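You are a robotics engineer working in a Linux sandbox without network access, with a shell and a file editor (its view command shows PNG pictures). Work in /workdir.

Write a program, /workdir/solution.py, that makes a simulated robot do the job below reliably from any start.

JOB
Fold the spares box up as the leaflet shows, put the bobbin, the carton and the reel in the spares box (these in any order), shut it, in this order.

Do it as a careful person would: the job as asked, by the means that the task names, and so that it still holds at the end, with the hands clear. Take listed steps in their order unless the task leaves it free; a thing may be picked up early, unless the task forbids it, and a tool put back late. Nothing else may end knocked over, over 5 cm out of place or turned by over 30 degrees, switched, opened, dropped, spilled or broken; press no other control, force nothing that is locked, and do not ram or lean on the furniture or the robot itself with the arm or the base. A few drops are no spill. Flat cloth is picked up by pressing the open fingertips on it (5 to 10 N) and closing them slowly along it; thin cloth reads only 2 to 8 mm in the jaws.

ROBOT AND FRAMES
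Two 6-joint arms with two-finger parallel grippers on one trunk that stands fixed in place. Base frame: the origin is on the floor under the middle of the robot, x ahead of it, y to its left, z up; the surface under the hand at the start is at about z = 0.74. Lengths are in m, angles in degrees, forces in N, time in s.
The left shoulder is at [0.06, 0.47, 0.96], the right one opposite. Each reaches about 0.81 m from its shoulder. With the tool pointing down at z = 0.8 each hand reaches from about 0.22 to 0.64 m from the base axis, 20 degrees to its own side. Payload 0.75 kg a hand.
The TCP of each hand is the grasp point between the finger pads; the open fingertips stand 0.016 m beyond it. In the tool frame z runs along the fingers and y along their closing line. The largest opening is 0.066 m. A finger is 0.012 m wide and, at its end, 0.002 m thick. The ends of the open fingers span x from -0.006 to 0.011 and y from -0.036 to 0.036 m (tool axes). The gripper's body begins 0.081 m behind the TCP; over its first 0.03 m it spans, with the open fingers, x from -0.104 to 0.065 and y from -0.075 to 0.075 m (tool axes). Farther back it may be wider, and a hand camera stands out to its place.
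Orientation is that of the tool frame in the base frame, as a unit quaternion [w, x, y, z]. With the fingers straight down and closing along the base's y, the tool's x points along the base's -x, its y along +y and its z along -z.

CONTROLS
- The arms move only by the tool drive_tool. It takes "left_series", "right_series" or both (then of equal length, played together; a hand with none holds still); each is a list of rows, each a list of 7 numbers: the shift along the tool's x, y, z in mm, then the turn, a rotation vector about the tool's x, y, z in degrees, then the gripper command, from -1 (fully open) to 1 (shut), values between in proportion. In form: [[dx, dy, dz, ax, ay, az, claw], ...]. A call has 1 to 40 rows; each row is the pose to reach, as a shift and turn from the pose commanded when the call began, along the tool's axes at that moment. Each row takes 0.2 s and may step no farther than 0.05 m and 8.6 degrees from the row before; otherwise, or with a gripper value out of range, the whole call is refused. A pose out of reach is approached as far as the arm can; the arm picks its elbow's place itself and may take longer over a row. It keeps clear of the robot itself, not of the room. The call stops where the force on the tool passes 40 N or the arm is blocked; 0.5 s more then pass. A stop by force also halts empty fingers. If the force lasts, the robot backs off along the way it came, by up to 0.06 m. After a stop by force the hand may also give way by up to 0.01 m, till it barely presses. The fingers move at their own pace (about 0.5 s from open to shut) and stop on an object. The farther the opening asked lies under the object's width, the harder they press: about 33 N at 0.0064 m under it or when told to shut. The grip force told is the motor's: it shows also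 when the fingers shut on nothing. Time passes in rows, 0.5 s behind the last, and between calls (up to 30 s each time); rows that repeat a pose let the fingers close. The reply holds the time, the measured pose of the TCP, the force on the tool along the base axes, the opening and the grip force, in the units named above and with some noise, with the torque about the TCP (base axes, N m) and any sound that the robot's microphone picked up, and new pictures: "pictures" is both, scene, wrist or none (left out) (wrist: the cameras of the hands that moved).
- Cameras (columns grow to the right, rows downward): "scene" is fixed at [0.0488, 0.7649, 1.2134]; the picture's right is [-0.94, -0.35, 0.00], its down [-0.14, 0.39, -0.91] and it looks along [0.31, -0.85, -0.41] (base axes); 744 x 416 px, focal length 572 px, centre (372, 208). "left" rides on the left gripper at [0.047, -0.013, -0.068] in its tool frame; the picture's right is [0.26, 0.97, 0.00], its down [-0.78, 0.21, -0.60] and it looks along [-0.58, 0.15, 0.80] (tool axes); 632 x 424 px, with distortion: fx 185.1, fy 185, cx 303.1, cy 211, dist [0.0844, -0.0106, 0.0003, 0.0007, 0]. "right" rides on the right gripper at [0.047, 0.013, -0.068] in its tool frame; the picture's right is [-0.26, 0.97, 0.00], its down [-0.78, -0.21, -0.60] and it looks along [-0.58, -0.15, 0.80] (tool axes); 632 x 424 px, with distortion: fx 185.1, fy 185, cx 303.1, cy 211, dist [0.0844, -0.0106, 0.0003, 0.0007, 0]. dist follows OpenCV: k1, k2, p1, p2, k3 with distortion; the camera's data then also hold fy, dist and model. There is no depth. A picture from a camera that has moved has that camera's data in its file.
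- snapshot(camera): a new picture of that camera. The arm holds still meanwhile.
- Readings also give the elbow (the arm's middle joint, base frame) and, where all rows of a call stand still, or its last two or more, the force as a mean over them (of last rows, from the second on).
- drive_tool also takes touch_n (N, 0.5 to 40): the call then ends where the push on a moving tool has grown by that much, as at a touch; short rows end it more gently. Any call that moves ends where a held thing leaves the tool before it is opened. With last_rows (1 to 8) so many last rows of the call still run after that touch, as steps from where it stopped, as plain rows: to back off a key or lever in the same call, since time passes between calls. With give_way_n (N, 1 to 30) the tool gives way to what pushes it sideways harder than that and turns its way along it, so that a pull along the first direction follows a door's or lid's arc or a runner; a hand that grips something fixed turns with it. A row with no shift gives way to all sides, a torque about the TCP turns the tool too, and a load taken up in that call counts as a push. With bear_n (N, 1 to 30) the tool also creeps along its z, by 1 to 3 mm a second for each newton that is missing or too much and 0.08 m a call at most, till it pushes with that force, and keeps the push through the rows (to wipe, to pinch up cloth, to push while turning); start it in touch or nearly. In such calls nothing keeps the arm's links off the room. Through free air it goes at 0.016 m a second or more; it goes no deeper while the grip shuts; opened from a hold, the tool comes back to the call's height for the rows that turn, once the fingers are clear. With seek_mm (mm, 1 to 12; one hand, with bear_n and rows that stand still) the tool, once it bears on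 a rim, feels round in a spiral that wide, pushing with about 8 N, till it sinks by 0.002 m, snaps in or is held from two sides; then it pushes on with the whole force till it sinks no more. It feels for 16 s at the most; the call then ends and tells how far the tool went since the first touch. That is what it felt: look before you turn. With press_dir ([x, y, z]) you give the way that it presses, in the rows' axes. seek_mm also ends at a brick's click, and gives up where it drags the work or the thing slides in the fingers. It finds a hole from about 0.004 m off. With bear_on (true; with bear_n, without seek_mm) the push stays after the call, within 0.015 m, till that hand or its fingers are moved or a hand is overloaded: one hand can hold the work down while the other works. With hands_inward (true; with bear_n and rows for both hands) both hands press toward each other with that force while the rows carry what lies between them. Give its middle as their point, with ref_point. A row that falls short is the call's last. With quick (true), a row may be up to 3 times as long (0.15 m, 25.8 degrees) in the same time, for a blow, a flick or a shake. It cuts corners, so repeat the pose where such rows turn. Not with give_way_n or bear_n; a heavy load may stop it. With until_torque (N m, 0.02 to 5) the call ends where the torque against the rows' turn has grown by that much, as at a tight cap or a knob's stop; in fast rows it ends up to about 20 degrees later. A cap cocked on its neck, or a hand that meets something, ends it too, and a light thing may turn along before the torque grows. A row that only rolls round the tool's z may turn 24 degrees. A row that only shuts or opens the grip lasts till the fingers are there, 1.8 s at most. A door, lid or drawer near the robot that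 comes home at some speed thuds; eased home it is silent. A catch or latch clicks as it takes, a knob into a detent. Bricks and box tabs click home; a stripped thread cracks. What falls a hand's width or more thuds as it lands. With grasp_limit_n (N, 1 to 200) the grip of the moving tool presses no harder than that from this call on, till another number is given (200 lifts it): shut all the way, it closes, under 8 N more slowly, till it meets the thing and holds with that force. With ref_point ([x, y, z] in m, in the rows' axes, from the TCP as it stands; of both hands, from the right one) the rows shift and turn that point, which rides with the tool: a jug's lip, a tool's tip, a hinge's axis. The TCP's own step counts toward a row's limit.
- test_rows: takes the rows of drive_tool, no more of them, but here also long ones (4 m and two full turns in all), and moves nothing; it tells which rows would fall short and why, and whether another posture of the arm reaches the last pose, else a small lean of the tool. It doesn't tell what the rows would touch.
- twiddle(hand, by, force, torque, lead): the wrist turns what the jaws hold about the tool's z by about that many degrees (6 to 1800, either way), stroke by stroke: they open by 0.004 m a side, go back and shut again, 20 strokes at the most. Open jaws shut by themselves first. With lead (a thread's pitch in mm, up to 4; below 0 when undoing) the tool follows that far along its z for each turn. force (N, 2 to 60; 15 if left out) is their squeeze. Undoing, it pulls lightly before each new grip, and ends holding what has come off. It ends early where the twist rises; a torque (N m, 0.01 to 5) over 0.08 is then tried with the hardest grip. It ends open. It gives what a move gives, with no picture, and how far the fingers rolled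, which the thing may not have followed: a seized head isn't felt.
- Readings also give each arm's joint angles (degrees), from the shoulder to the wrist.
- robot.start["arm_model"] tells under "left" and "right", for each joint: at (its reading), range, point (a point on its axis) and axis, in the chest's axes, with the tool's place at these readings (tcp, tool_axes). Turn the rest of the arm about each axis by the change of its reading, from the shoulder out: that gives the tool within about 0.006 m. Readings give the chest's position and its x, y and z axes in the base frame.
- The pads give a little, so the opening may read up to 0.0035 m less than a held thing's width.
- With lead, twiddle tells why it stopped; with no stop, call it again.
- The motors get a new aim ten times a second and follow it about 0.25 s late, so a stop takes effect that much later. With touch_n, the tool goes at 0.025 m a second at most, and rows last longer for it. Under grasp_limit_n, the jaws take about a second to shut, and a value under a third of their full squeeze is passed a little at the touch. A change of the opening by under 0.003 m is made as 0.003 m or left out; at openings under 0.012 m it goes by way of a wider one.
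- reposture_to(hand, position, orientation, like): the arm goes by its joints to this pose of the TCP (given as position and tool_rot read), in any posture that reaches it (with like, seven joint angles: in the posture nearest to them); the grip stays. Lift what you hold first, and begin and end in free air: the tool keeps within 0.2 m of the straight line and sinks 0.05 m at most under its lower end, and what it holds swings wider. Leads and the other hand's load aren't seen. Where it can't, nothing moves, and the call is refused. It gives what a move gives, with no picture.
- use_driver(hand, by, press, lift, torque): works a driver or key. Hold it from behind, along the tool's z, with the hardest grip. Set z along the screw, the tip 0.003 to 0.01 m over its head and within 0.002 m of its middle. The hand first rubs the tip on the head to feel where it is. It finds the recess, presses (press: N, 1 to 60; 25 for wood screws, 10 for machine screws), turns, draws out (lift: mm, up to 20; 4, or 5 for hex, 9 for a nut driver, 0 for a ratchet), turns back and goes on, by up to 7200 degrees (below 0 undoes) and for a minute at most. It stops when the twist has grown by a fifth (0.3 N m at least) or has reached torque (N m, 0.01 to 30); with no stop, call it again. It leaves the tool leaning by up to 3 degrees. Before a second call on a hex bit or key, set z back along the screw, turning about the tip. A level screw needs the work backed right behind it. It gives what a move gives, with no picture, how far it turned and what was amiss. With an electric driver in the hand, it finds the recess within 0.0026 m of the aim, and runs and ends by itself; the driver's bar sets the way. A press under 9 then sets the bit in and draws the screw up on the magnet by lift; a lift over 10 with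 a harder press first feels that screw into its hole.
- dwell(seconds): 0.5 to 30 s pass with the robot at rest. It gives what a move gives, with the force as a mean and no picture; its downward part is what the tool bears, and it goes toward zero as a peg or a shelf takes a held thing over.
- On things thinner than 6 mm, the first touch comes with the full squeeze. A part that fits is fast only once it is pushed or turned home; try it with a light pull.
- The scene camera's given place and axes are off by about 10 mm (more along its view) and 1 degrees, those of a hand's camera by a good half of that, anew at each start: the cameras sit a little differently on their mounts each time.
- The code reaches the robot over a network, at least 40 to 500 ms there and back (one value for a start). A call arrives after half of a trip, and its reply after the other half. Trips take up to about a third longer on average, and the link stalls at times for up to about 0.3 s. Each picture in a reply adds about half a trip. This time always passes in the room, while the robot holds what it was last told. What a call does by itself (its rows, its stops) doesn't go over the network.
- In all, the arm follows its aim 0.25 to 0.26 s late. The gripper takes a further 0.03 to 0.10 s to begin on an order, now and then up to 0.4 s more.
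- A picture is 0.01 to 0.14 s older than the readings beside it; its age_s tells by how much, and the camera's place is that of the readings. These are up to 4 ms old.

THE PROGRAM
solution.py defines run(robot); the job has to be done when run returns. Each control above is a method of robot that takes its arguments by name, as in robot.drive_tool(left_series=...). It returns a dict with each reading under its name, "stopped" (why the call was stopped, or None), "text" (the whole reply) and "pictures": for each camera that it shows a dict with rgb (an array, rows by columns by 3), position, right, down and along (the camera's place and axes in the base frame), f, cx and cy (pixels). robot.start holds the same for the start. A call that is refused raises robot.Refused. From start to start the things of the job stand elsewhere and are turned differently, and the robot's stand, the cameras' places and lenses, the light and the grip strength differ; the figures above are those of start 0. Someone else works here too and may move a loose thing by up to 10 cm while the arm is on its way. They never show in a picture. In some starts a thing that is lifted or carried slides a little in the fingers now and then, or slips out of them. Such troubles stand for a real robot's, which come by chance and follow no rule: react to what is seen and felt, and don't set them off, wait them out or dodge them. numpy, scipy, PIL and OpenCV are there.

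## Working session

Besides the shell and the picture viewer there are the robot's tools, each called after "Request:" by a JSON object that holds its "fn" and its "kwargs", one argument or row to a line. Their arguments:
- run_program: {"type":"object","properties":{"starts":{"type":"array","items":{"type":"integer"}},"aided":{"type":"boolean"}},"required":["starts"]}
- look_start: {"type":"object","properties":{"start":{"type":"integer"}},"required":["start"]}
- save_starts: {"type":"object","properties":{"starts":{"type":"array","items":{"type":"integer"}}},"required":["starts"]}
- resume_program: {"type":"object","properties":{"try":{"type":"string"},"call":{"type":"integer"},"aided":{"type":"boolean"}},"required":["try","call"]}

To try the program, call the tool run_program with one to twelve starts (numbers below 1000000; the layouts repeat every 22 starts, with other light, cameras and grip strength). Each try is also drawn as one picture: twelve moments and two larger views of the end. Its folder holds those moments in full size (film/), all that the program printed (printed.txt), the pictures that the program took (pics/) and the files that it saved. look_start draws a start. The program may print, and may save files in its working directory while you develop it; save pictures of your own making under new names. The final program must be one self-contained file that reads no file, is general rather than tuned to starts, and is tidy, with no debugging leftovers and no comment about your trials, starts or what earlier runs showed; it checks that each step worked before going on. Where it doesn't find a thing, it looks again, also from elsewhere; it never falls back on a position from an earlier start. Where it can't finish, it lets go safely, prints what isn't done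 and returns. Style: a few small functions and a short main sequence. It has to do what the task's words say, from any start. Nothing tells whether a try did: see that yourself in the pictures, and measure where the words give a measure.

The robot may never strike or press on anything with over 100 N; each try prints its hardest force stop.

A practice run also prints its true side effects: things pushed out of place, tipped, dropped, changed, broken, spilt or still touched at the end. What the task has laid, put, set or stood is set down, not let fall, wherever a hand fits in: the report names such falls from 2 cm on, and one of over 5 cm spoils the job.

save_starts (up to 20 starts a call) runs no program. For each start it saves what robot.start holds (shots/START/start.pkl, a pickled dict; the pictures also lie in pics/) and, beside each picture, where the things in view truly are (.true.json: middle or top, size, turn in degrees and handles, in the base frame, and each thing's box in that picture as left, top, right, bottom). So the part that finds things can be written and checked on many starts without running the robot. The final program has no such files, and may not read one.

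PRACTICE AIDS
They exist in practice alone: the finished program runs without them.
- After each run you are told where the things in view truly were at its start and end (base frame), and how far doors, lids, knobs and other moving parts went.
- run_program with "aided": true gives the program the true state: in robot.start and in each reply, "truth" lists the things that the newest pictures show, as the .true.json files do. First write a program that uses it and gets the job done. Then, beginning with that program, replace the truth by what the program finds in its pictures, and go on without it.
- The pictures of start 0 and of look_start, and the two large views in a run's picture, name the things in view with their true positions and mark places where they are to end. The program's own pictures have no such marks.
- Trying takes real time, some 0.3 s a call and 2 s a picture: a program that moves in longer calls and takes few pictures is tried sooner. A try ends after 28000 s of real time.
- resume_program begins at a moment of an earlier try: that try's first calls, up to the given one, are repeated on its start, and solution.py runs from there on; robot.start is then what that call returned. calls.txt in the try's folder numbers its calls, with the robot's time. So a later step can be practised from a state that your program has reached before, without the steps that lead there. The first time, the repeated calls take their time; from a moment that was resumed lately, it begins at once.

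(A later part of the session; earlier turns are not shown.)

```bash
cd /workdir && cat src/d_view.py src/d_z_things.py
```

```text
CORNERS = np.array([[8.7, 33, 14.2], [8.7, -33, 14.2]])
CELL = 4.0
MAP = np.stack(np.meshgrid(np.arange(60, 840, CELL), np.arange(-460, 460, CELL), [BENCH], indexing="ij"), -1)[:, :, 0]


class View:
    """A hand camera's picture without its distortion, and where it was taken from."""

    def __init__(self, picture, arm):
        self.arm, self.joints = arm, arm.joints
        p, R, _ = arm.forward(arm.joints)
        axes = turn(turn_of(np.column_stack([picture["right"], picture["down"], picture["along"]])))
        self.seat = R.T @ (np.array(picture["position"]) * 1000 - p), R.T @ axes
        self.place, self.axes = self.stand(*arm.errors)
        self.focal = np.array([picture["f"], picture.get("fy", picture["f"])])
        self.centre = np.array([picture["cx"], picture["cy"]])
        K = np.array([[self.focal[0], 0, self.centre[0]], [0, self.focal[1], self.centre[1]], [0, 0, 1]])
        lens = np.array(picture.get("dist", np.zeros(5)), float)
        rgb = cv2.undistort(np.ascontiguousarray(picture["rgb"]), K, lens).astype(np.float32)
        self.inside = cv2.erode(np.uint8(rgb.max(2) > 0), np.ones((7, 7)), borderValue=0) > 0
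        self.log = np.log(cv2.GaussianBlur(rgb, (0, 0), 0.8) + 8)

    def stand(self, offsets, footing, mount):
        """The camera's true place and axes, if the arm is off by this much."""
        p, R = self.arm.true(self.joints + offsets, footing)
        return p + R @ (self.seat[0] + mount[:3]), R @ turn(mount[3:]) @ self.seat[1]

    def balance(self, bench):
        """Sorts the pixels by their colour relative to the bench's."""
        self.colour = self.log - np.float32(bench)
        self.tint = self.colour @ np.float32([2, -1, -1])
        self.ground = (self.inside & (self.colour.mean(2) > -0.75) & (self.tint < 0.175)).astype(np.float32)
        self.card = (self.inside & (self.tint >= 0.175)).astype(np.float32)
        rows, columns = np.indices(self.inside.shape)
        dip = -np.dstack([(np.dstack([columns, rows]) - self.centre) / self.focal, np.ones_like(rows)]) @ self.axes[2]
        area = ((self.place[2] - BENCH) / self.focal[0]) ** 2 / np.maximum(dip, 0.1) ** 3
        self.sign = (self.card - self.ground) * np.float32(np.minimum(area, 8))
        return self

    def local(self, points):
        return (points - self.place) @ self.axes

    def pixels(self, points):
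        local = self.local(points)
        return self.centre + self.focal * local[..., :2] / np.maximum(local[..., 2:], 1e-3)

    def sample(self, image, pixels):
        return cv2.remap(image, np.float32(pixels).clip(-99, 999), None, cv2.INTER_LINEAR)

    def plan(self, image, height=0):
        """An image of this view as a map of the bench."""
        return self.sample(image, self.pixels(MAP + Z * height))

    def bench_colour(self):
        """The colour of the bright pixels in front of the robot that are less brown than the card."""
        near = (np.abs(MAP[..., 0] - 400) < 170) & (np.abs(MAP[..., 1]) < 260)
        colours = self.plan(self.log)[near & (self.plan(np.float32(self.inside)) > 0.99)]
        light = colours.mean(1)
        colours = colours[light > np.percentile(light, 95) - 0.4]
        tint = colours @ [2, -1, -1]
        return np.median(colours[np.abs(tint - np.percentile(tint, 25)) < 0.12], axis=0)

    def hull(self, points):
        """Those points of a convex body that make its outline."""
        local = self.local(points)
        points = points[np.abs(local[:, :2]).max(1) < 3 * local[:, 2]]
        if len(points) < 3:
            return points[:0]
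        return points[cv2.convexHull(np.float32(self.pixels(points)), returnPoints=False)[:, 0]]

    def cover(self, hulls):
        mask = np.zeros(self.inside.shape, np.uint8)
        for hull in hulls:
            if len(hull):
                cv2.fillConvexPoly(mask, np.int32(np.round(self.pixels(hull) * 16)), 1, shift=4)
        return mask

    def edges(self, box, reach):
        """Along the box's outline: how far off the card's edge is seen, and how a step would move the outline."""
        hulls = {name: self.hull(points) for name, points in box.solids().items()}
        names, points, normals = [], [], []
        for name, hull in hulls.items():
            corners = self.pixels(hull)
            sides = np.roll(corners, -1, 0) - corners
            ends = np.cumsum(np.linalg.norm(sides, axis=1))
            if len(hull) > 2:
                at = np.interp(np.arange(2, ends[-1], 4), np.r_[0, ends], np.arange(len(ends) + 1))
                index = at.astype(int)
                points.append(hull[index] + (np.roll(hull, -1, 0) - hull)[index] * (at % 1)[:, None])
                normals.append(sides[index, ::-1] * [1, -1] / np.linalg.norm(sides[index], axis=1)[:, None])
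                names += [name] * len(at)
        if not names:
            return np.zeros(0), np.zeros((0, 6 + len(HINGES)))
        names, points, normals = np.array(names), np.vstack(points), np.vstack(normals)
        along = np.arange(-reach - 3, reach + 4)
        lines = self.pixels(points)[:, None] + along[:, None] * normals[:, None]
        cover = self.sample(self.cover(hulls.values()), lines)
        free = ~cover[:, (along >= 2) & (along <= 5)].any(1)
        card, ground, tint = (self.sample(image, lines) for image in (self.card, self.ground, self.tint))
        found = (card[:, :-6] > 0.5) & (ground[:, 5:-1] > 0.5) & (ground[:, 6:] > 0.5)
        drop = tint[:, 2:-4] - tint[:, 4:-2]
        best = (found * drop * np.exp(-(along[3:-3] / reach) ** 2)).argmax(1).clip(1, 2 * reach - 1)
        before, peak, after = (drop[np.arange(len(best)), best + k] for k in (-1, 0, 1))
        keep = free & found[np.arange(len(best)), best] & (peak > 0.06) & (peak >= np.maximum(before, after))
        misses = best - reach + 0.5 * (before - after) / np.minimum(before - 2 * peak + after, -1e-6)
        names, points, normals = names[keep], points[keep], normals[keep] * self.focal
        local = self.local(points)
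        pull = np.c_[normals, -(normals * local[:, :2]).sum(1) / local[:, 2]] / local[:, 2:] @ self.axes.T
        slopes, frames = np.zeros((len(points), 6 + len(HINGES))), box.frames()
        for name in set(names):
            own = names == name
            slopes[own] = np.einsum("ijk,ik->ij", box.motions(name, points[own], frames), pull[own])
        return misses[keep], slopes


def fit(views, box, doubt, reaches=(20, 14, 9, 6, 4, 3, 3)):
    """Moves the box, by about as much as is in doubt, until its outline lies on the card's edges.

    Gives the box, the number of edge points that agree, and how well they fix each number of a step.
    """
    total, prior = np.zeros(len(doubt)), np.diag(1 / np.maximum(doubt, 1e-3) ** 2)
    for reach in reaches:
        misses, slopes = map(np.concatenate, zip(*(view.edges(box, reach) for view in views)))
        step, scale = np.zeros(len(doubt)), max(1.0, reach / 4)
        for width in (3 * scale, 2 * scale, scale, scale):
            weights = 0.1 / scale ** 2 / (1 + ((misses - slopes @ step) / width) ** 2)
            known = slopes.T @ (slopes * weights[:, None])
            step = np.linalg.solve(known + prior, slopes.T @ (weights * misses) - prior @ total)
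        box, total = box.changed(step), total + step
    return box, int((np.abs(misses - slopes @ step) < 1.5).sum()), known


def agreement(views, box):
    """Card less ground within the box's outline, in square mm of the bench behind it."""
    solids = box.solids().values()
    masks = [view.cover(map(view.hull, solids)) for view in views]
    return sum(cv2.mean(view.sign, mask)[0] * cv2.countNonZero(mask) for view, mask in zip(views, masks))


def search(views, box):
    """Shifts and turns the box for as long as that makes it cover clearly more card."""
    best = agreement(views, box)
    for size in (48, 24, 12):
        while True:
            moves = [Box.lying(*box.spot + np.multiply(step, (size, size, size / 3)), box.angles)
                     for step in itertools.product((-1, 0, 1), repeat=3)]
            scores = [agreement(views, move) for move in moves]
            if max(scores) <= best + 150 * len(views):
                break
            box, best = moves[np.argmax(scores)], max(scores)
    return box


def refold(views, box, expected):
    """The box with some creases at the angles that suit the views, or as expected where the views do not tell."""
    def score(angles):
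        return agreement(views, box.folded(angles)) - 3 * sum(abs(angles[name] - expected[name]) for name in angles)

    best = max(({name: angle * share for name, angle in expected.items()} for share in np.linspace(0, 1, 6)), key=score)
    for name in expected:
        best = max(({**best, name: angle} for angle in (expected[name], *range(0, 131, 10))), key=score)
    return box.folded(best)


def fingertips(views):
    """The directions in which one camera sees the near corners of its open fingertips."""
    view = views[0]
    rows, columns = np.nonzero(np.exp(np.max([each.colour.mean(2) for each in views], axis=0)) < 0.62)
    dark = (np.c_[columns, rows] - view.centre) / view.focal
    seen = []
    for corner in CORNERS:
        near, beyond = (bearing(point, *view.seat) for point in (corner, corner + [1, -np.sign(corner[1]), 0]))
        close = dark[np.linalg.norm(dark - near, axis=1) < 0.2]
        height = close @ unit(beyond - near)
        seen.append(close[height > height.max() - 1 / view.focal[0]].mean(0))
    return np.array(seen)


def bearing(points, place, axes):
    local = (points - place) @ axes
    return local[..., :2] / local[..., 2:]


def calibrate(views, box):
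    """Finds the errors of both arms and the blank's place from views of the flat blank.

    Gives the blank, and whether the views agree on it.
    """
    own = {view.arm: [each for each in views if each.arm is view.arm] for view in views}
    tips = {arm: fingertips(own[arm]) for arm in own}
    spread = np.repeat([2.5, 2.0, 0.4, 5.0, 0.6], [6, 3, 3, 3, 3])
    numbers = np.r_[box.spot, np.zeros(36)]

    def misses(numbers):
        box, errors = Box.lying(*numbers[:3]), dict(zip(own, numbers[3:].reshape(2, 3, 6)))
        out = []
        for view, seen, weight in sights:
            place, axes = view.stand(*errors[view.arm])
            D = view.axes @ axes.T
            out.append(weight @ np.r_[view.place + D @ (box.place - place) - seen.place, turn_of(D @ box.axes @ seen.axes.T)])
        for arm in own:
            (place, axes), mount = own[arm][0].seat, errors[arm][2]
            out += [(bearing(CORNERS, place + mount[:3], turn(mount[3:]) @ axes) - tips[arm]).ravel() / 0.004,
                    errors[arm].ravel() / spread]
        return np.concatenate(out)

    for reaches in ((36, 30, 24, 18, 12, 8, 5, 3), (16, 10, 6, 4, 3), (6, 4, 3, 3)):
        sights = []
        for view in views:
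            seen, count, known = fit([view], box, np.r_[20, 20, 20, 4, 4, 4, np.zeros(len(HINGES))], reaches)
            if count > 40:
                scatter = np.linalg.inv(3 * known[:6, :6] + 1e-4 * np.eye(6)) + np.diag(np.repeat([0.3, 0.08], 3) ** 2)
                sights.append((view, seen, np.linalg.cholesky(np.linalg.inv(scatter)).T))
        solution = least_squares(misses, numbers, x_scale="jac", loss="soft_l1", f_scale=3, max_nfev=10)
        numbers, box = solution.x, Box.lying(*solution.x[:3])
        for arm, errors in zip(own, numbers[3:].reshape(2, 3, 6)):
            arm.correct(errors)
        for view in views:
            view.place, view.axes = view.stand(*view.arm.errors)
    agree = [view for (view, _, _), miss in zip(sights, solution.fun[:6 * len(sights)].reshape(-1, 6)) if np.abs(miss).max() < 4]
    return box, all(sum(view in agree for view in own[arm]) >= 4 for arm in own)
SIZES = {"carton": (52, 30, 17), "bobbin": (36, 28, 18), "reel": (36, 36, 18)}


class Block:
    """A cuboid, for keeping clear of things."""

    def __init__(self, place, axes, low, high):
        self.place, self.axes, self.low, self.high = np.array(place, float), axes, np.array(low, float), np.array(high, float)

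    def distance(self, points):
        local = (points - self.place) @ self.axes
        beyond = np.maximum(self.low - local, local - self.high)
        return np.linalg.norm(np.maximum(beyond, 0), axis=-1) + np.minimum(beyond.max(-1), 0)


def item_points(name, shrink=0):
    """Points round an item's sides, with the origin under its middle."""
    length, width, height = SIZES[name]
    around = np.arange(0, 360, 15)
    ring = np.c_[cos(around), sin(around)]
    if name != "reel":
        ring /= np.abs(ring).max(1)[:, None]
    ring *= length / 2 - shrink, width / 2 - shrink
    return np.vstack([np.c_[ring, np.full(len(ring), z)] for z in (height - shrink, height / 2, 2 * shrink)])


def item_colour(view, name):
    """The pixels that have an item's colour: green, copper or blue."""
    red, green, blue = np.moveaxis(view.colour, 2, 0)
    own = {"carton": (green - red > 0.17) & (green - blue > -0.06), "bobbin": view.tint > 0.8,
           "reel": (blue - red > 0.5) & (blue - green > 0.4)}[name]
    return np.float32(own & view.inside & (view.colour.max(2) > -1.3))


def find_item(views, name):
    """Where an item lies (place and axes), or None. It is a small patch of its colour that stands alone."""
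    masks = [item_colour(view, name) for view in views]
    plains = [(view.ground + view.card) * (1 - mask) for view, mask in zip(views, masks)]
    votes, others = (sum(view.plan(image, 12) for view, image in zip(views, images)) for images in (masks, plains))
    share = votes / (votes + others + 0.2)
    middle, inner, outer = (cv2.boxFilter(share, -1, (n, n), normalize=False) for n in (5, 19, 27))
    alone = middle / 25 - (outer - inner) / 90
    if alone.max() < 0.25:
        return None
    place, yaw, points = MAP.reshape(-1, 3)[alone.argmax()], 0, item_points(name, 2)
    for reach, swing in ((14, 82), (4, 10)):
        shifts = np.linspace(-reach, reach, 9)
        places = place + np.array([(x, y, 0) for x in shifts for y in shifts])
        yaws = yaw + np.linspace(-swing, swing, 13)
        cloud = (places[:, None, None] + np.einsum("aij,pj->api", turn(yaws[:, None] * Z), points)).reshape(-1, len(points), 3)
        scores = sum(view.sample(cv2.GaussianBlur(mask - plain, (0, 0), 1.5), view.pixels(cloud)).mean(1)
                     for view, mask, plain in zip(views, masks, plains))
        place, yaw = places[scores.argmax() // len(yaws)], yaws[scores.argmax() % len(yaws)]
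    return place, turn(Z * yaw)
```

```bash
cd /workdir && cat dev/d.py dev/mock.py dev/m2.py dev/main0.py dev/v0.py
```

```text
# ---- development wrappers (never part of the final program)
import pickle, sys, time, copy, os
MOCK=False; RESUME=None
np.set_printoptions(precision=1, suppress=True, linewidth=170)
def log(*a):
    if MOCK: print(*a); return
    with open('log.txt','a') as f: print(*a,file=f)
def truth(r): return {t['name'].replace('spares box ','').replace('lid wing','wing').replace('lid flap','flap'):t for t in r.get('truth',[])}
def t_angles(r): return {k:t['now'] for k,t in truth(r).items() if 'now' in t}
def short(k): return ''.join(w[0] for w in k.split()).upper() if k not in('lid','flap') else k
def t_box(r):
    T=truth(r); a=[];b=[]
    for k,p in (('left side',(0,76.3)),('right side',(0,-76.3)),('front wall',(-66.4,0)),('back wall',(66.6,0))):
        if k in T: a.append(p); b.append(T[k]['pivot'][:2])
    if len(a)<2: return None
    a=np.array(a); b=np.array(b)*1000; A=a-a.mean(0); Bb=b-b.mean(0)
    yaw=np.degrees(np.arctan2((A[:,0]*Bb[:,1]-A[:,1]*Bb[:,0]).sum(),(A*Bb).sum())); B=turn(Z*yaw)
    return Box.lying(*(b.mean(0)-B[:2,:2]@a.mean(0)),yaw,t_angles(r))
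def ints(v): return ' '.join(str(int(round(c))) for c in v)
class Spy:
    def __init__(s,robot): s.robot=robot; s.start=robot.start; s.Refused=robot.Refused; s.n=0; s.r=robot.start; s.shots=[]; s.an={}; s.rig=None; s.gauge=np.zeros(3); s.states=[]; s.count=0; s.skip=0; s.k={}
    def call(s,f,**k):
        r=getattr(s.robot,f)(**k); s.n+=1; s.time=r.get('time_s',s.__dict__.get('time'))
        if f!='snapshot': s.r=r; s.k=k
        elif not MOCK:
            h=LEFT if k['camera']=='left' else RIGHT
            s.shots.append(dict(n=s.n,side=h,pic={a:b for a,b in r['pictures'][k['camera']].items() if a!='rgb'},joints=s.rig.arms[h].joints,gap=s.rig.arms[h].gap,truth=r.get('truth',[])+s.r.get('truth',[]),tag=where(),box=s.rig.box.__dict__.copy(),cal=s.rig.arms[h].errors,bench=s.rig.bench.get(h)))
            pickle.dump(s.shots,open('shots.pkl','wb'))
        return r
    def drive_tool(s,**k): return s.call('drive_tool',**k)
    def dwell(s,**k): return s.call('dwell',**k)
    def snapshot(s,**k): return s.call('snapshot',**k)
def where():
    f=sys._getframe(1); out=[]
    while f:
        n=f.f_code.co_name
        if n in('run','achieve'): break
        if n not in('call','snapshot','views','note','_note','move','<listcomp>','<lambda>','where','drive_tool','_track','push'): out.append(n)
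        f=f.f_back
    return '<'.join(out[:2])
_old_note=Rig.note
def _note(g,r):
    _old_note(g,r); s=g.robot
    hands=[h for h in NAME if NAME[h]+'_series' in s.k]
    if MOCK:
        if s.robot.rep: print(s.n,where(),hands,s.robot.rep)
        return
    msg=f"{s.n} t{r['time_s']:.0f} {where()}"
    for h in hands:
        a=g.arms[h]; msg+=f" {a.name[0]}:e[{ints(g.box.axes.T@(a.pose()[0]-a.aimed()[0]))}]F[{ints(g.box.axes.T@r[a.name+'_force'])}]w{a.width:.1f}"
    b=t_box(r)
    if b and 'spares box' in truth(r):
        d=b.spot-g.box.spot-s.gauge; tilt=truth(r)['spares box']['tilt']
        if np.abs(d[:2]).max()>2.4 or abs(d[2])>1.4 or tilt: msg+=f" box[{ints(d)}]"+(f" tilt{tilt}" if tilt else '')
    an={short(k):round(v) for k,v in t_angles(r).items()}; an.update({k:tuple(int(round(c*1000)) for c in t['centre'])+(round(t['yaw']),t['tilt']) for k,t in truth(r).items() if k in SIZES})
    ch={k:v for k,v in an.items() if np.abs(np.subtract(v,s.an.get(k,0))).max()>2}; s.an.update(ch)
    log(msg,' '.join(f'{k}={v}'.replace(' ','') for k,v in ch.items()),(r['stopped'] or '')[:110])
    for l in r['text'].split('\n'):
        if l.strip() and not l.startswith(('time_s','left_','right_','chest','stopped','left joints','right joints','stops so')): log('   ',l[:200])
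Rig.note=_note
_old_init=Rig.__init__
def _init(g,robot):
    s=Spy(robot); _old_init(g,s); s.rig=g
    if MOCK: return
    pickle.dump({k:v for k,v in robot.start.items() if k!='pictures'},open('start.pkl','wb'))
    if RESUME:
        st=min(pickle.load(open('/workdir/runs/%s/states.pkl'%RESUME,'rb')),key=lambda x:abs(x['time']-robot.start['time_s'])); log('resume',st['n'],st['time'],robot.start['time_s'])
        s.n,s.skip,s.gauge=st['n'],st['count'],st['gauge']; g.box=Box(**st['box']); g.items,g.bench=st['items'],st['bench']
        for h in NAME: g.arms[h].__dict__.update(st['arms'][h])
Rig.__init__=_init
_old_achieve=achieve
def achieve(g,step,*a,**k):
    s=g.robot; s.count+=1
    if s.count<=s.skip: return
    if not MOCK: log('==',step.__name__,*[x for x in a if not callable(x)],f'(resume at {s.n}) spot',ints(g.box.spot))
    out=_old_achieve(g,step,*a,**k)
    if MOCK: return out
    if step.__name__=='survey':
        b=t_box(s.r)
        if b: s.gauge=b.spot-g.box.spot; log('gauge',s.gauge,'items',{n:ints(p[0][:2]) for n,p in g.items.items()})
    s.states.append(copy.deepcopy(dict(n=s.n,time=s.time,count=s.count,gauge=s.gauge,box=g.box.__dict__,items=g.items,bench=g.bench,arms={h:a.__dict__ for h,a in g.arms.items()}))); pickle.dump(s.states,open('states.pkl','wb'))
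    return out
_old_track=track; _old_fit=fit; _fits=[]
def fit(*a):
    out=_old_fit(*a); _fits.append(out[1]); return out
def track(g,views,expected):
    s=g.robot; before=g.box.spot; del _fits[:]
    try: _old_track(g,views,expected)
    finally:
        s.shots[-1]['expected']=expected; s.shots[-1]['nviews']=len(views); s.shots[-1]['after']=g.box.__dict__.copy()
        b=t_box(s.r); msg=f"  see {_fits} d[{ints(g.box.spot-before)}]"
        if b: msg+=f" err{(g.box.spot+s.gauge-b.spot).round(1)} "+' '.join(f"{short(k)}:{g.box.angles.get(k,0):.0f}/{v:.0f}" for k,v in b.angles.items() if k in expected or abs(g.box.angles.get(k,0)-v)>8)
        else: msg+=' '+' '.join(f"{short(k)}:{g.box.angles.get(k,0):.0f}" for k in expected)
        log(msg)
_old_print=print
def print(*a,**k):
    _old_print(*a,**k)
    if 'file' not in k and not MOCK: log('PRINT',*a)
"""offline robot: follows rows exactly; reports clearances"""
import sys, pickle, numpy as np
from scipy.spatial import cKDTree
from scipy.spatial.transform import Rotation
def slab(x0,x1,y0,y1,z0,z1,d=7):
    g=np.stack(np.meshgrid(*[np.linspace(a,b,max(2,int(abs(b-a)/d)+1)) for a,b in((x0,x1),(y0,y1),(z0,z1))]),-1).reshape(-1,3)
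    return g[(np.isclose(g,g.min(0))|np.isclose(g,g.max(0))).any(1)]
def gripper(side,gap):
    P=[]
    for d in range(0,86,5):
        w0,w1=-6-.4*min(d,63),6+.31*min(d,63)
        if d>70: w0,w1=-22,22
        for s in(1,-1): P.append(slab(w0,w1,s*gap/2,s*(gap/2+2+.36*min(d,75)),16-d,16-d))
    n=sum(map(len,P))
    P+=[slab(-25,25,-62,62,-69,-100),slab(-30,38,-62,62,-98,-101),slab(40,66,-13*side-10,-13*side+10,-71,-99),slab(-27,27,-27,27,-100,-215),slab(-110,-60,-21,21,-97,-150),slab(-70,-25,-12,12,-125,-140)]
    return np.vstack(P),n
class Refused(Exception): pass
class Mock:
    Refused=Refused
    def __init__(s,ns,start,pose,leaf=610,quiet=False):
        s.ns=ns; s.start=pickle.load(open(f'/workdir/shots/{start}/start.pkl','rb')); s.r=dict(s.start); s.t=0; s.leaf=leaf; s.pose=pose
        s.arms={h:ns['Arm'](h,s.start) for h in (1,-1)}; s.q={h:a.joints.copy() for h,a in s.arms.items()}; s.cmd={h:a.told for h,a in s.arms.items()}; s.gap={1:66,-1:66}; s.rep=''; s.off={1:np.zeros(6),-1:np.zeros(6)}
    def cloud(s,h,q):
        a=s.arms[h]; p,R,_=a.forward(q); P,n=gripper(h,s.gap[h]); P=P@R.T+p
        Rm,t=np.eye(3),np.zeros(3); pts=[]
        for point,step in zip(a.points,s.ns['turn'](a.axes*(q-a.zero)[:,None])): pts.append(Rm@point+t); Rm,t=Rm@step,Rm@(point-step@point)+t
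        fore=np.linspace(pts[2],pts[4],30); ring=slab(-20,20,-20,20,-20,20,20)
        return np.vstack([P,(fore[:,None]+ring).reshape(-1,3)]),n
    def drive_tool(s,left_series=None,right_series=None,**kw):
        turn=s.ns['turn']; ser={h:v for h,v in((1,left_series),(-1,right_series)) if v}; n=len(next(iter(ser.values()))); assert n<=40,n
        c0=dict(s.cmd); m=dict(hh=999,trunk=999,bench=999,leaf=999,dq=0,reach=0,q5=99,roll=0); bad=''
        for i in range(n):
            for h,v in ser.items():
                r=np.array(v[i]); pr=np.array(v[i-1]) if i else np.zeros(7); p0,R0=c0[h]
                da=s.ns['turn_of'](turn(pr[3:6]).T@turn(r[3:6]))
                if np.linalg.norm(r[:3]-pr[:3])>50 or np.linalg.norm(da)>8.6: bad+=f' STEP{i}'
                assert -1<=r[6]<=1,r
                s.cmd[h]=p0+R0@r[:3],R0@turn(r[3:6]); a=s.arms[h]; q,ok=a.inverse(*s.cmd[h],s.q[h]); s.gap[h]=(1-r[6])*33
                if not ok: bad+=f' IK{h}:{i}'
                m['dq']=max(m['dq'],np.abs(q-s.q[h]).max()); s.q[h]=q; m['q5']=min(m['q5'],abs(q[4])); m['roll']=max(m['roll'],abs(q[5]))
                p,R=s.cmd[h]; m['reach']=max(m['reach'],np.linalg.norm(p-200*R[:,2]-a.points[1]))
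            C={h:s.cloud(h,s.q[h]+s.off[h]) for h in(1,-1)}
            m['hh']=min(m['hh'],cKDTree(C[1][0]).query(C[-1][0],distance_upper_bound=80)[0].min())
            for h in ser:
                P,k=C[h]; m['trunk']=min(m['trunk'],np.maximum(P[:,0]-168,P[:,2]-840).min()); m['bench']=min(m['bench'],P[k:,2].min()-740)
                L=P[np.abs(P[:,1]-s.pose[1])<220]
                if len(L): m['leaf']=min(m['leaf'],((s.leaf-L[:,0])*.9+(L[:,2]-740)*.42).min())
        s.t+=n*.2+.7; lim=dict(hh=12,trunk=10,bench=22,leaf=15,q5=9)
        s.rep=bad+''.join(f' {k}={v:.0f}' for k,v in m.items() if (k in lim and v<lim[k]) or (k=='dq' and v>16) or (k=='reach' and v>578) or (k=='roll' and v>160))
        return s.reply()
    def reply(s):
        r=dict(s.r); r['stopped']=None; r['text']=''; r['time_s']=round(s.t,1); r['pictures']={}
        for h,a in s.arms.items():
            p,R,_=a.forward(s.q[h]); x,y,z,w=Rotation.from_matrix(R).as_quat(); n=a.name
            r[n+'_position']=p/1000; r[n+'_tool_rot']=[w,x,y,z]; r[n+'_joint angles']=np.insert(s.q[h],2,0); r[n+'_gripper_width']=s.gap[h]/1000
        return r
    def dwell(s,seconds): s.t+=seconds; s.rep=''; return s.reply()
    def snapshot(s,camera): s.rep=''; return s.reply()
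if __name__=='__main__':
    for pose in eval(sys.argv[1]):
        ns={'__name__':'sol'}; exec(open('/workdir/solution.py').read(),ns); ns['MOCK']=True; ns['Arm'].STIFFNESS=1e15; ns['Arm'].LAG=0; ns['Arm'].SAG=0; ns['DQ']={1:np.zeros(6),-1:np.zeros(6)}
        m=Mock(ns,20,pose); print('==',pose); ns['run'](m); print('time',round(m.t))
import sys; sys.path.insert(0,'/workdir/dev')
from mock import *
import json,glob
def layout(k):
    T={t['name']:t for f in glob.glob(f'/workdir/shots/{k}/pics/*.true.json') for t in json.load(open(f))['things']}
    return T
def load(k,leaf=610):
    ns={'__name__':'sol'}; exec(open('/workdir/solution.py').read(),ns); ns['MOCK']=True; A=ns['Arm']; A.STIFFNESS=1e15; A.LAG=0; A.SAG=0
    T=layout(k); b=T['spares box']; pose=(b['centre'][0]*1000,b['centre'][1]*1000,b['yaw']+90)
    m=Mock(ns,k,pose,leaf); return ns,m,T
if __name__=='__main__':
    for k in eval(sys.argv[1]):
        ns,m,T=load(k); print('==',k,np.round(m.pose)); Box=ns['Box']; m.leaf=max(610,*(T[n]['centre'][0]*1000+50 for n in ns['SIZES']))
        ns['Rig'].views=lambda g,sides=0:[]; ns['search']=lambda *a:Box.lying(*m.pose); ns['calibrate']=lambda *a:(Box.lying(*m.pose),True)
        def track(g,v,e): g.box=g.box.folded(e)
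        ns['track']=track; m.items={n:(np.r_[np.array(T[n]['centre'][:2])*1000,740],ns['turn']([0,0,T[n]['yaw']])) for n in ns['SIZES']}
        ns['find_item']=lambda v,n:m.items[n]
        old=ns['choose_spot']; spots=[]
        def cs(*a): s=old(*a); spots.append(ns['ints'](s)); return s
        ns['choose_spot']=cs
        oread=ns['Arm'].read
        def read(a,r):
            oread(a,r); w=ns['where']()
            if a.width<.1: a.width=8 if 'raise_lid' in w else 2 if 'grip_walls' in w else 29 if 'pick' in w or 'pack' in w or 'bring' in w else 0
        ns['Arm'].read=read
        if len(sys.argv)>2: exec(sys.argv[2])
        ns['run'](m); print('time',round(m.t),spots)
def run(robot):
    rig = Rig(robot)
    try:
        achieve(rig, survey)
        fold_box(rig)
        achieve(rig, shut, tries=2)
    except Trouble as why:
        print("Not done:", why)
import sys,pickle,json,glob,time,os
from PIL import Image
for f in ('a_head','b_arm','c_box','d_view','d_z_things'): exec(open(f'/workdir/src/{f}.py').read())
np.set_printoptions(precision=2, suppress=True, linewidth=170)
def draw(v,box,scale=1,extra=None):
    im=np.uint8(np.clip((np.exp(v.log)-8),0,255)).copy()
    im=cv2.resize(im,None,fx=scale,fy=scale,interpolation=cv2.INTER_CUBIC if scale>1 else cv2.INTER_AREA)
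    for b,col in ((extra,(0,255,255)),(box,(255,0,0))):
        if b is None: continue
        for p in b.solids().values():
            h=v.hull(p)
            if len(h): cv2.polylines(im,[np.int32(((v.pixels(h)+.5)*scale-.5)*16)],True,col,1,cv2.LINE_AA,4)
    return im
def grid(ims,cols,out='/workdir/v/s.png'):
    ims=list(ims)+[ims[0]*0]*(-len(ims)%cols)
    Image.fromarray(np.vstack([np.hstack(ims[i:i+cols]) for i in range(0,len(ims),cols)])).save(out)
def t_things(sh): return {t['name'].replace('spares box ','').replace('lid wing','wing').replace('lid flap','flap'):t for t in sh['truth'][::-1]}
def t_box(T):
    a=[];b=[]
    for k,p in (('left side',(0,76.3)),('right side',(0,-76.3)),('front wall',(-66.4,0)),('back wall',(66.6,0))):
        if k in T: a.append(p); b.append(T[k]['pivot'][:2])
    if len(a)<2: return None
    a=np.array(a); b=np.array(b)*1000; A=a-a.mean(0); Bb=b-b.mean(0)
    yaw=np.degrees(np.arctan2((A[:,0]*Bb[:,1]-A[:,1]*Bb[:,0]).sum(),(A*Bb).sum())); B=turn(Z*yaw)
    return Box.lying(*(b.mean(0)-B[:2,:2]@a.mean(0)),yaw,{k:t['now'] for k,t in T.items() if 'now' in t})
def load(run):
    d=glob.glob(f'/workdir/runs/{run}*')[0]; S=pickle.load(open(d+'/shots.pkl','rb')); st=pickle.load(open(d+'/start.pkl','rb'))
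    arms={h:Arm(h,st) for h in NAME}; fs=sorted(glob.glob(d+'/pics/*.png')); fs=[f for f in fs if not os.path.basename(f).startswith('000')][-len(S):]
    for h in NAME:
        c=[s for s in S if s['side']==h][-1]; arms[h].correct(c['cal'] if len(c['cal'])==3 else np.zeros((3,6))); arms[h].bench=c['bench']
    for s,f in zip(S,fs):
        assert NAME[s['side']] in f; s['file']=f
    return S,arms
def view(s,arms):
    a=arms[s['side']]; a.joints=s['joints']; v=View({**s['pic'],'rgb':np.array(Image.open(s['file']).convert('RGB'))},a)
    return v.balance(a.bench if a.bench is not None else v.bench_colour())
```

```bash
cd /workdir && cat dev/ops.py dev/e10.py; ls runs | tail -20
```

```text
def fly(g,goals,z=70,tag='fly'):
    """straight up to z, then a joint swing to the goals"""
    ups={}
    for s in goals:
        a=g.arms[s]; p,R,_=a.forward(a.aim); low=(p+16*R[:,2])[2]-abs(R[2,1])*a.gap/2
        if low<BENCH+z-3: ups[s]=[(p+Z*(BENCH+z-low),R,a.gap,np.zeros(3))]
    if ups: g.move(ups,tag='up',pace=30)
    g.move({s:[w] for s,w in goals.items()},swing=True,tag=tag)
def park(g,s): return g.at((20,s*150,80),lean(s,25),0)
def hold(g,s,u=0,v=25,press=18,L=28,A=0,other=None):
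    R=lean(s,L,A)
    fly(g,{s:g.at((u,s*v,70),R,0),**({-s:other} if other else {})})
    g.move({s:[g.at((u,s*v,10),R,0),g.at((u,s*v,3),R,0),g.at((u,s*v,3),R,0,force=(0,0,-press))]},hold=1,tag='hold')
def slide(g,o,yaw):
    W=lambda s,z,F=0:g.at((20,s*50,z),lean(s,30),0,force=(0,0,-F))
    fly(g,{s:W(s,40) for s in NAME})
    g.move({s:[W(s,8),W(s,3,12)] for s in NAME},hold=1,tag='press')
    o0,y0=g.o,turn_of(g.B)[2]; paths={s:[] for s in NAME}
    n=int(max(np.linalg.norm(o-o0)/9,abs(yaw-y0)/3))+1
    for k in np.linspace(0,1,n+1)[1:]:
        g.o,g.B=o0+(o-o0)*k,turn(Z*(y0+(yaw-y0)*k))
        for s in NAME: paths[s].append(W(s,3,12))
    g.move({s:p+[W(s,3,6),W(s,3,0),W(s,20)] for s,p in paths.items()},tag='slide')
def side(g,s,wait=15):
    W=lambda v,z,F=(0,0,0):g.at((0,s*v,z),lean(s,42),WIDE,s,F)
    hold(g,-s,other=W(129,70)); g.locate()
    f,press=12,6
    for _ in range(3):
        g.move({s:[W(129,8),W(129,1),W(129,1,(0,0,-press))]},tag='down')
        g.move({s:[W(121.5,1,(0,-s*4,-press)),W(121.5,1,(0,-s*f,-press/2))]},tag='in')
        g.move({s:[W(76.3+45*cos(a),1+45*sin(a),(0,-s*f*k,2)) for a,k in ((15,1),(30,.8),(45,.4))]},tag='flick')
        if MOCK or angles(g.r)[NAME[s]+' side']>35: break
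        g.move({s:[W(132,45)]},tag='back'); g.locate()
        if angles(g.r)[NAME[s]+' side']>5: break
    g.move({s:[W(129,20)]},tag='back')
    arc=lambda a,F=2:W(76.3+33*cos(a)+1.5*sin(a),1.5+33*sin(a)-1.5*cos(a),(0,-s*F*sin(a),F*cos(a)))
    g.move({s:[W(129,8),W(129,1,(0,0,-3)),W(112,1,(0,-s*2,-2))]+[arc(a) for a in range(15,136,15)]},tag='fold')
    g.wait(wait)
    g.move({s:[arc(a,0) for a in range(120,50,-15)]},tag='release')
def ear_pose(g,s,e,a,gap,z=25,shift=0,r=45):
    out=np.array([e*cos(a),-s*sin(a),0]); zz=-Z*cos(13)+out*sin(13); x=-out*cos(13)-Z*sin(13)
    return g.at(np.array([e*63.2,s*(76.3+shift),z])+r*out,np.column_stack([x,np.cross(zz,x),zz]),gap)
def ears(g,s,top=158,which=(1,-1)):
    if len(which)>1: hold(g,-s,160,60,L=35,A=10,other=ear_pose(g,s,1,0,54,70,6))
    for e in which:
        g.locate()
        W=lambda *a:ear_pose(g,s,e,*a)
        if e<0: fly(g,{s:W(0,54,70,6)})
        g.move({s:[W(0,54,25,6),W(0,0)]},hold=1,tag='grip')
        g.move({s:[W(a,0) for a in np.linspace(0,top,24)[1:]]},hold=5,tag='ear')
        g.move({s:[W(a,0) for a in np.linspace(top,100,9)[1:]]+[W(90,30),W(90,30,70)]},tag='ear off')
def tilt(g,o,yaw):
    def W(s,gap,a=0,z=24,v=76.3):
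        pivot=np.array([66.5*np.sign(a),0,1.5]); T=turn(Y*a)
        return g.at(pivot+T@(np.array([0,s*v,z])-pivot),T@lean(s,0,10),gap)
    fly(g,{s:park(g,s) for s in NAME}); g.locate()
    fly(g,{s:W(s,50,0,70,83) for s in NAME})
    g.move({s:[W(s,50,0,24,83),W(s,0)] for s in NAME},hold=1,tag='grip')
    for top in (-36,30):
        g.move({s:[W(s,0,a) for a in np.linspace(0,top,7)[1:]] for s in NAME},hold=1,tag='tilt')
        g.move({s:[W(s,0,a) for a in np.linspace(top,0,7)[1:]] for s in NAME},tag='level')
    g.o,g.B=o,turn(Z*yaw)
    g.move({s:[W(s,0)] for s in NAME},pace=10,hold=1,tag='carry')
    g.move({s:[W(s,36,0,24,80),W(s,36,0,70,82)] for s in NAME},tag='off')
def wall_pose(g,s,gap,a=0,z=24,v=76.3,F=(0,0,0),u=0,A=10):
    pivot=np.array([66.5*np.sign(a),0,1.5]); T=turn(Y*a)
    return g.at(pivot+T@(np.array([u,s*v,z])-pivot),T@lean(s,0,A),gap,force=F)
def raise_front(g,s):
    R=turn(Z*-s*10)@lean(s,53)
    W=lambda u,v,z,F=(0,0,0):g.at((u,s*v,z),R,WIDE,s,F)
    g.locate()
    fly(g,{s:W(-130,95,70)})
    g.move({s:[W(-130,92,8),W(-130,88,3),W(-130,64,4)]},tag='under')
    def arc(a,v=60): return W(-66.4-68*cos(a)-12*sin(a),v,2+68*sin(a)-12*cos(a)*sin(a))
    g.move({s:[arc(a) for a in (15,30,45)]},tag='raise')
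    g.move({s:[arc(a,55) for a in (60,75,86)]},tag='raise',hold=5)
    g.move({s:[arc(a,55) for a in (70,55,40)]+[W(-135,100,55),W(-100,130,80)]},tag='off')
def roll_front(g,s,v=38):
    def W(u,z,gap,tilt=20,F=(0,0,0)):
        R=lean(s,15,tilt,s*Y)
        return g.at((u,s*v,z),R,gap,int(np.sign(R[0,1])),F)
    g.locate()
    fly(g,{s:W(-120,120,0,12)},z=120)
    g.move({s:[W(-150,100,0,12),W(-150,54,0,12),W(-122,70,0),W(-100,80,20),W(-72,84,40)]},pace=12,tag='push')
    g.move({s:[W(-48,79,52),W(-36,66,56)]},pace=10,tag='push')
    g.move({s:[W(-29,52,56),W(-27,46,46,20,(0,0,-3))]},pace=8,tag='roll',hold=1)
    g.move({s:[W(-27,36,45,15,(0,0,-4)),W(-30,26,42,10,(0,0,-4))]},pace=8,tag='roll',hold=1)
    g.move({s:[W(-35,18,37,4,(0,0,-4)),W(-40,11,32,0,(0,0,-4))]},pace=8,tag='roll',hold=1)
    g.move({s:[W(-52,9,17,0),W(-63.4,9,0,0)]},pace=8,tag='pinch',hold=3)
    g.move({s:[W(-48,9,30,0),W(-48,70,30,0)]},tag='off')
def panel(g,s,hinge,n,R,G=46):
    hinge=np.array(hinge,float); n=np.array(n,float); f=int(np.sign(R[:,1]@n))
    return lambda d,z,Fn=0,Fz=0,gap=G:g.at(hinge+n*d+Z*z,R,gap,f,n*Fn+Z*Fz)
def flick(g,s,W,r,name,press=6):
    for f in (12,14,10,13,12):
        g.move({s:[W(r+8,9),W(r+8,0),W(r+8,0,0,-press)]},tag='down')
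        g.move({s:[W(r,0,-4,-press),W(r,0,-f,-press/2)]},tag='in')
        g.move({s:[W(r*cos(a),r*sin(a)*.85,-f*k,2*k) for a,k in ((15,1.15),(30,1),(45,.6))]},tag='flick')
        g.move({s:[W(r+10,r*.8)]},tag='back',pictures='wrist'); g.locate()
        if MOCK or angles(g.r).get(name,0)>9: break
    else: raise Exception('no flick')
    g.move({s:[W(r+8,8),W(r+6,2),W(r-2,2,-4)]+[W(r*cos(a),r*sin(a)*.78,-5*k,2*k) for a,k in ((20,1),(35,1),(50,1),(65,.8))]+[W(r*.2,r*.7,-3)]},tag='lift')
def flatten(g,s,W,r,wait):
    q=r*.72
    g.move({s:[W(q*cos(a)+2*sin(a),1.5+q*sin(a)-2*cos(a),-3*sin(a),3*cos(a),gap) for a,gap in ((80,46),(90,44),(110,40),(130,32),(150,28),(165,26))]},tag='over')
    g.move({s:[W(-q,6,0,-6,26),W(-q,6,0,-10,26)]},tag='flat',hold=1)
    g.wait(wait)
    g.move({s:[W(-q,6,0,0,26)]+[W(q*cos(a)+2*sin(a),1.5+q*sin(a)-2*cos(a),0,0,gap) for a,gap in ((150,28),(130,32),(110,40),(85,46))]+[W(6,70,0,0,46)]},tag='release')
def flap(g,s):
    W=panel(g,s,(235,s*22,0),X,lean(s,35,-7,s*Y))
    hold(g,-s,155,-18,L=36,A=18,other=W(45,70)); g.locate()
    flick(g,s,W,36.7,'lid flap'); flatten(g,s,W,36.7,15)
def wing(g,s,u=182):
    W=panel(g,s,(u,s*72,0),s*Y,lean(s,40,6),66)
    hold(g,-s,u,14,L=24,A=10,other=W(45,70)); g.locate()
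    flick(g,s,W,37,NAME[s]+' lid wing'); flatten(g,s,panel(g,s,(u,s*72,0),s*Y,lean(s,34,10)),37,3)
def grab_wall(g,s):
    def W(gap,a=0,z=25,v=76.3,F=(0,0,0)):
        pivot=np.array([66.5,0,1.5]); T=turn(Y*a)
        return g.at(pivot+T@(np.array([-15,s*v,z])-pivot),T@lean(s,0,10,X),gap,force=F)
    return W
def hook(g,s,a,b=0,gap=WIDE,F=(0,0,0),back=0):
    R=lean(s,33,0 if not b else -5,s*Y)
    if b: tip=np.array([66.6-106*sin(b)+2*cos(b),s*12,47+106*cos(b)+2*sin(b)])
    else: tip=np.array([66.6+170*cos(a)-1,s*12,1.5+170*sin(a)-19])
    return g.at(tip+X*back,R,gap,int(np.sign(R[0,1])),F)
def raise_lid(g,s,o):
    W=grab_wall(g,-s)
    fly(g,{s:park(g,s)}); fly(g,{-s:park(g,-s)},z=90); g.locate(); fly(g,{-s:W(44,0,80)})
    g.move({-s:[W(44),W(0)]},hold=1,tag='grip')
    g.move({-s:[W(0,a) for a in np.linspace(0,50,9)[1:]]},hold=2,tag='tilt')
    g.move({-s:[W(0,a) for a in np.linspace(50,0,9)[1:]]+[W(0,F=(0,0,-5))]},tag='level'); g.locate()
    p,R,gap,F=hook(g,s,17,back=14)
    fly(g,{s:(p+Z*90,R,gap,F)})
    g.move({s:[hook(g,s,17,back=14)]+[hook(g,s,a) for a in range(17,50,8)]},pace=15,tag='hook')
    g.move({s:[hook(g,s,a) for a in range(58,91,8)]+[hook(g,s,90,back=-4)]},pace=15,tag='hook')
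    g.wait(10)
    p,R,gap,F=hook(g,s,42,back=8)
    g.move({s:[hook(g,s,a) for a in range(82,41,-8)]+[(p,R,gap,F),(p+Z*80,R,gap,F)]},tag='unhook')
    fly(g,{s:park(g,s)})
    g.o,g.B=o,np.eye(3)
    g.move({-s:[W(0)]},pace=12,hold=1,tag='carry')
    g.move({-s:[W(30),W(30,z=80)]},tag='off'); g.locate()
    fly(g,{-s:park(g,-s)})
def shut(g,s):
    R=lean(-s,22,12)
    p,Rh,gap,F=hook(g,s,42,back=10)
    fly(g,{-s:g.at((-64,-s*45,80),R,0),s:(p+Z*80,Rh,gap,F)})
    g.move({-s:[g.at((-64,-s*45,52),R,0),g.at((-64,-s*45,48),R,0,force=(0,0,-14))]},hold=1,tag='pin')
    g.move({s:[hook(g,s,42,back=10)]+[hook(g,s,a) for a in range(42,91,8)]},pace=15,tag='hook')
    for bs in ((10,20,30,40),(50,60),(66,72),(78,84)):
        g.move({s:[hook(g,s,90,b,WIDE if b<45 else 30) for b in bs]},pace=10,tag='shut',pictures='both')
    g.move({s:[hook(g,s,90,90,30),hook(g,s,90,90,30,(0,0,-12))]},pace=10,tag='press',hold=4,pictures='both')
    p,R,gap,F=hook(g,s,90,90,30)
    g.move({s:[(p+Z*k,R,gap,F) for k in (0,10,20,90)]},pace=10,tag='off',pictures='both')
    g.wait(5)
    fly(g,{s:park(g,s) for s in NAME})
RESUME='020_start20'
def run(robot):
    g=Rig(robot)
    W=lambda *a,**k:wall_pose(g,*a,**k)
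    if MOCK: fly(g,{s:W(s,0) for s in NAME})
    g.o,g.B=np.array([365,g.o[1],BENCH]),np.eye(3)
    g.move({s:[W(s,0)] for s in NAME},pace=10,hold=1,tag='carry')
    top=-52
    g.move({s:[W(s,0,a) for a in np.linspace(0,top,10)[1:]] for s in NAME},hold=1,tag='tilt')
    g.move({s:[W(s,0,a) for a in np.linspace(top,0,10)[1:]]+[W(s,0,z=22)] for s in NAME},tag='level')
    s=RIGHT
    g.move({s:[W(s,36,0,24,80),W(s,36,0,70,82)]},tag='off')
    g.move({-s:[W(-s,30),W(-s,30,u=35,A=0,z=25),W(-s,0,u=35,A=0,z=25),W(-s,0,u=35,A=0,z=25,F=(0,0,-5))]},hold=1,tag='regrip')
    raise_front(g,s); g.snap('right'); g.snap('left')
    roll_front(g,s); g.snap('right'); g.snap('left')
026_start20
027_start20
028_start20
029_start20
030_start20
031_start20
032_start20
033_start20
034_start20
035_start20
036_start20
037_start20
038_start10
038_start12
038_start14
038_start4
039_start0
039_start12
039_start20
039_start9
```

```bash
cd /workdir && for d in runs/0[1-3]*; do n=$(cat $d/log.txt $d/printed.txt 2>/dev/null | grep -c flick); [ $n -gt 0 ] && echo $d $n; done; cat runs/0[1-3]*/log.txt runs/0[1-3]*/printed.txt 2>/dev/null | grep -E " (down|in|flick|back) " | cut -c1-150 | tail -70
```

```text
runs/015_start20 4
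runs/019_start20 2
runs/025_start20 5
runs/026_start20 9
runs/027_start20 5
runs/029_start20 4
runs/034_start20 3
27 L16 f18 in r e=[-1  3  2] F=[ -1 -17   3] w=48  
30 L28 f7 in r e=[-1  1  0] F=[ -4 -16   7] w=66  
33 L28 f12 in r e=[-2  1  0] F=[ -4 -17   4] w=66  
36 L28 f18 in r e=[-2  1  0] F=[ -3 -22   7] w=66  
39 L42 f7 in r e=[0 0 0] F=[ -3 -12   5] w=66  
42 L42 f12 in r e=[0 0 0] F=[ -6 -21  12] w=66  
45 L42 f18 in r e=[0 0 0] F=[ -3 -24   7] w=66  
48 L54 f7 in r e=[ 3  0 -1] F=[ -4 -22  18] w=66  
51 L54 f12 in r e=[0 0 0] F=[ 1  3 -1] w=66  stopped in row 6 (right hand): the force on the tool passed its limit at 40 N (the readings are from afte
54 L54 f18 in r e=[0 0 0] F=[-2 -3  4] w=65  stopped in row 6 (right hand): the force on the tool passed its limit at 40 N (the readings are from afte
79 down r e=[1 0 2] F=[-11 -10  14] w=45  
80 in r e=[0 0 2] F=[17  2  4] w=47  
81 flick r e=[ 3 -2  2] F=[18  4 -1] w=48 LF=36 
82 back r e=[-2 -1 -2] F=[-11  -6   2] w=46 LF=13 
91 down r e=[ 0 -2  1] F=[-5 -3  8] w=64  
92 in r e=[-3  0 -1] F=[ -6 -15   6] w=65  
93 flick r e=[ 0 -5 -5] F=[ -6 -15  -1] w=66 RLW=30 
94 back r e=[-2 -1 -2] F=[ 5  4 -3] w=64 RLW=16 
103 down l e=[2 3 1] F=[-5  8 16] w=65  
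104 in l e=[2 0 2] F=[-6 18 10] w=66  
105 flick l e=[ 3  8 -8] F=[-3 17 -3] w=66 LLW=21 
106 back l e=[-2  0 -3] F=[ 5 -4 -3] w=66 LLW=7 
107 down l e=[2 2 1] F=[-9 11 15] w=65  
108 in l e=[-2 -7  2] F=[-2  9  3] w=66 LLW=14 
109 flick l e=[-6 -6 -8] F=[ 1  1 -9] w=66 LLW=40 
110 back l e=[ 0 -1 -4] F=[ 5 -4 -4] w=66 LLW=16 
79 down r e=[2 0 2] F=[-16 -12  15] w=45  
80 in r e=[0 0 2] F=[11 -1  4] w=47  
81 flick r e=[ 4 -2  1] F=[19  4 -1] w=48 LF=34 
82 back r e=[-1  0 -2] F=[-10  -5   2] w=46 LF=12 
89 down r e=[-4  1 -1] F=[-6 -3 10] w=64  
90 in r e=[-3  0 -1] F=[ -8 -17   7] w=65  
91 flick r e=[-2 -6 -5] F=[ -5 -15  -1] w=66 RLW=29 
92 back r e=[-1 -1 -1] F=[ 6  3 -4] w=64 RLW=13 
101 down l e=[1 2 1] F=[-2  2 11] w=65  
102 in l e=[ 1 -1  2] F=[-5 17  9] w=66  
103 flick l e=[ 2  6 -3] F=[-1 12 -3] w=66 LLW=27 
104 back l e=[-1  1 -1] F=[ 6 -4 -4] w=66 LLW=11 
  File "<frozen runpy>", line 203, in _run_module_as_main
  File "<frozen runpy>", line 88, in _run_code
  File "solution.py", line 441, in run
    for k in NAME: reear(g,k); fly(g,{h:park(g,h) for h in NAME})
  File "solution.py", line 391, in reear
  File "solution.py", line 243, in hold
  File "solution.py", line 216, in move
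    s.note(s.robot.drive_tool(**{NAME[h]+'_series':s.arms[h].rows(v[i:i+40]) for h,v in plans.items()},**kw),tag,paths)
  File "solution.py", line 188, in note
    if 'out of reach' in r['text']: print(r['text']); raise Exception('short')
121 ear r e=[0 0 0] F=[ 2 -1  1] w=0 box [-9 -1] -5 tilt10 RBE=111 IW=94 WT=85 stopped in row 14 (right hand): the force on the tool passed its limit 
  File "<frozen runpy>", line 203, in _run_module_as_main
  File "<frozen runpy>", line 88, in _run_code
  File "solution.py", line 435, in run
    for p in ((-75,10,63),(-65,10,58),(-56,10,54)): g.move({-s:[front(g,-s,*p)]},pace=6,tag='tuck',pictures='both')
  File "solution.py", line 216, in move
    s.note(s.robot.drive_tool(**{NAME[h]+'_series':s.arms[h].rows(v[i:i+40]) for h,v in plans.items()},**kw),tag,paths)
  File "solution.py", line 188, in note
    if 'out of reach' in r['text']: print(r['text']); raise Exception('short')
142 back r e=[-5  1 -3] F=[-9 -4  2] w=0 box [ -1 -10] -1 tilt4 lid=-6 BW=59 RBE=88 
146 back r e=[-1  3 -2] F=[-9 -5  1] w=0 box [-2 -5] -1 tilt0 lid=25 RBE=87 BW=52 
Went wrong: fold_side 1: stopped in row 8 (left hand): the force on the tool passed its limit at 40 N (the readings are from after the stop); the comm
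Went wrong: fold_side 1: stopped in row 8 (left hand): the force on the tool passed its limit at 40 N (the readings are from after the stop); the comm
Went wrong: fold_side 1: stopped in row 8 (left hand): the force on the tool passed its limit at 40 N (the readings are from after the stop); the comm
Went wrong: fold_side 1: stopped in row 8 (left hand): the force on the tool passed its limit at 40 N (the readings are from after the stop); the comm
Went wrong: fold_side -1: stopped in row 8 (right hand): the force on the tool passed its limit at 41 N (the readings are from after the stop); the co
Went wrong: fold_side -1: stopped in row 6 (right hand): the force on the tool passed its limit at 40 N (the readings are from after the stop); the co
Went wrong: fold_side -1: stopped in row 8 (right hand): the force on the tool passed its limit at 46 N (the readings are from after the stop); the co
Went wrong: fold_side -1: stopped in row 8 (right hand): the force on the tool passed its limit at 52 N (the readings are from after the stop); the co
Not done: fold_side -1: stopped in row 8 (right hand): the force on the tool passed its limit at 52 N (the readings are from after the stop); the comm
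```

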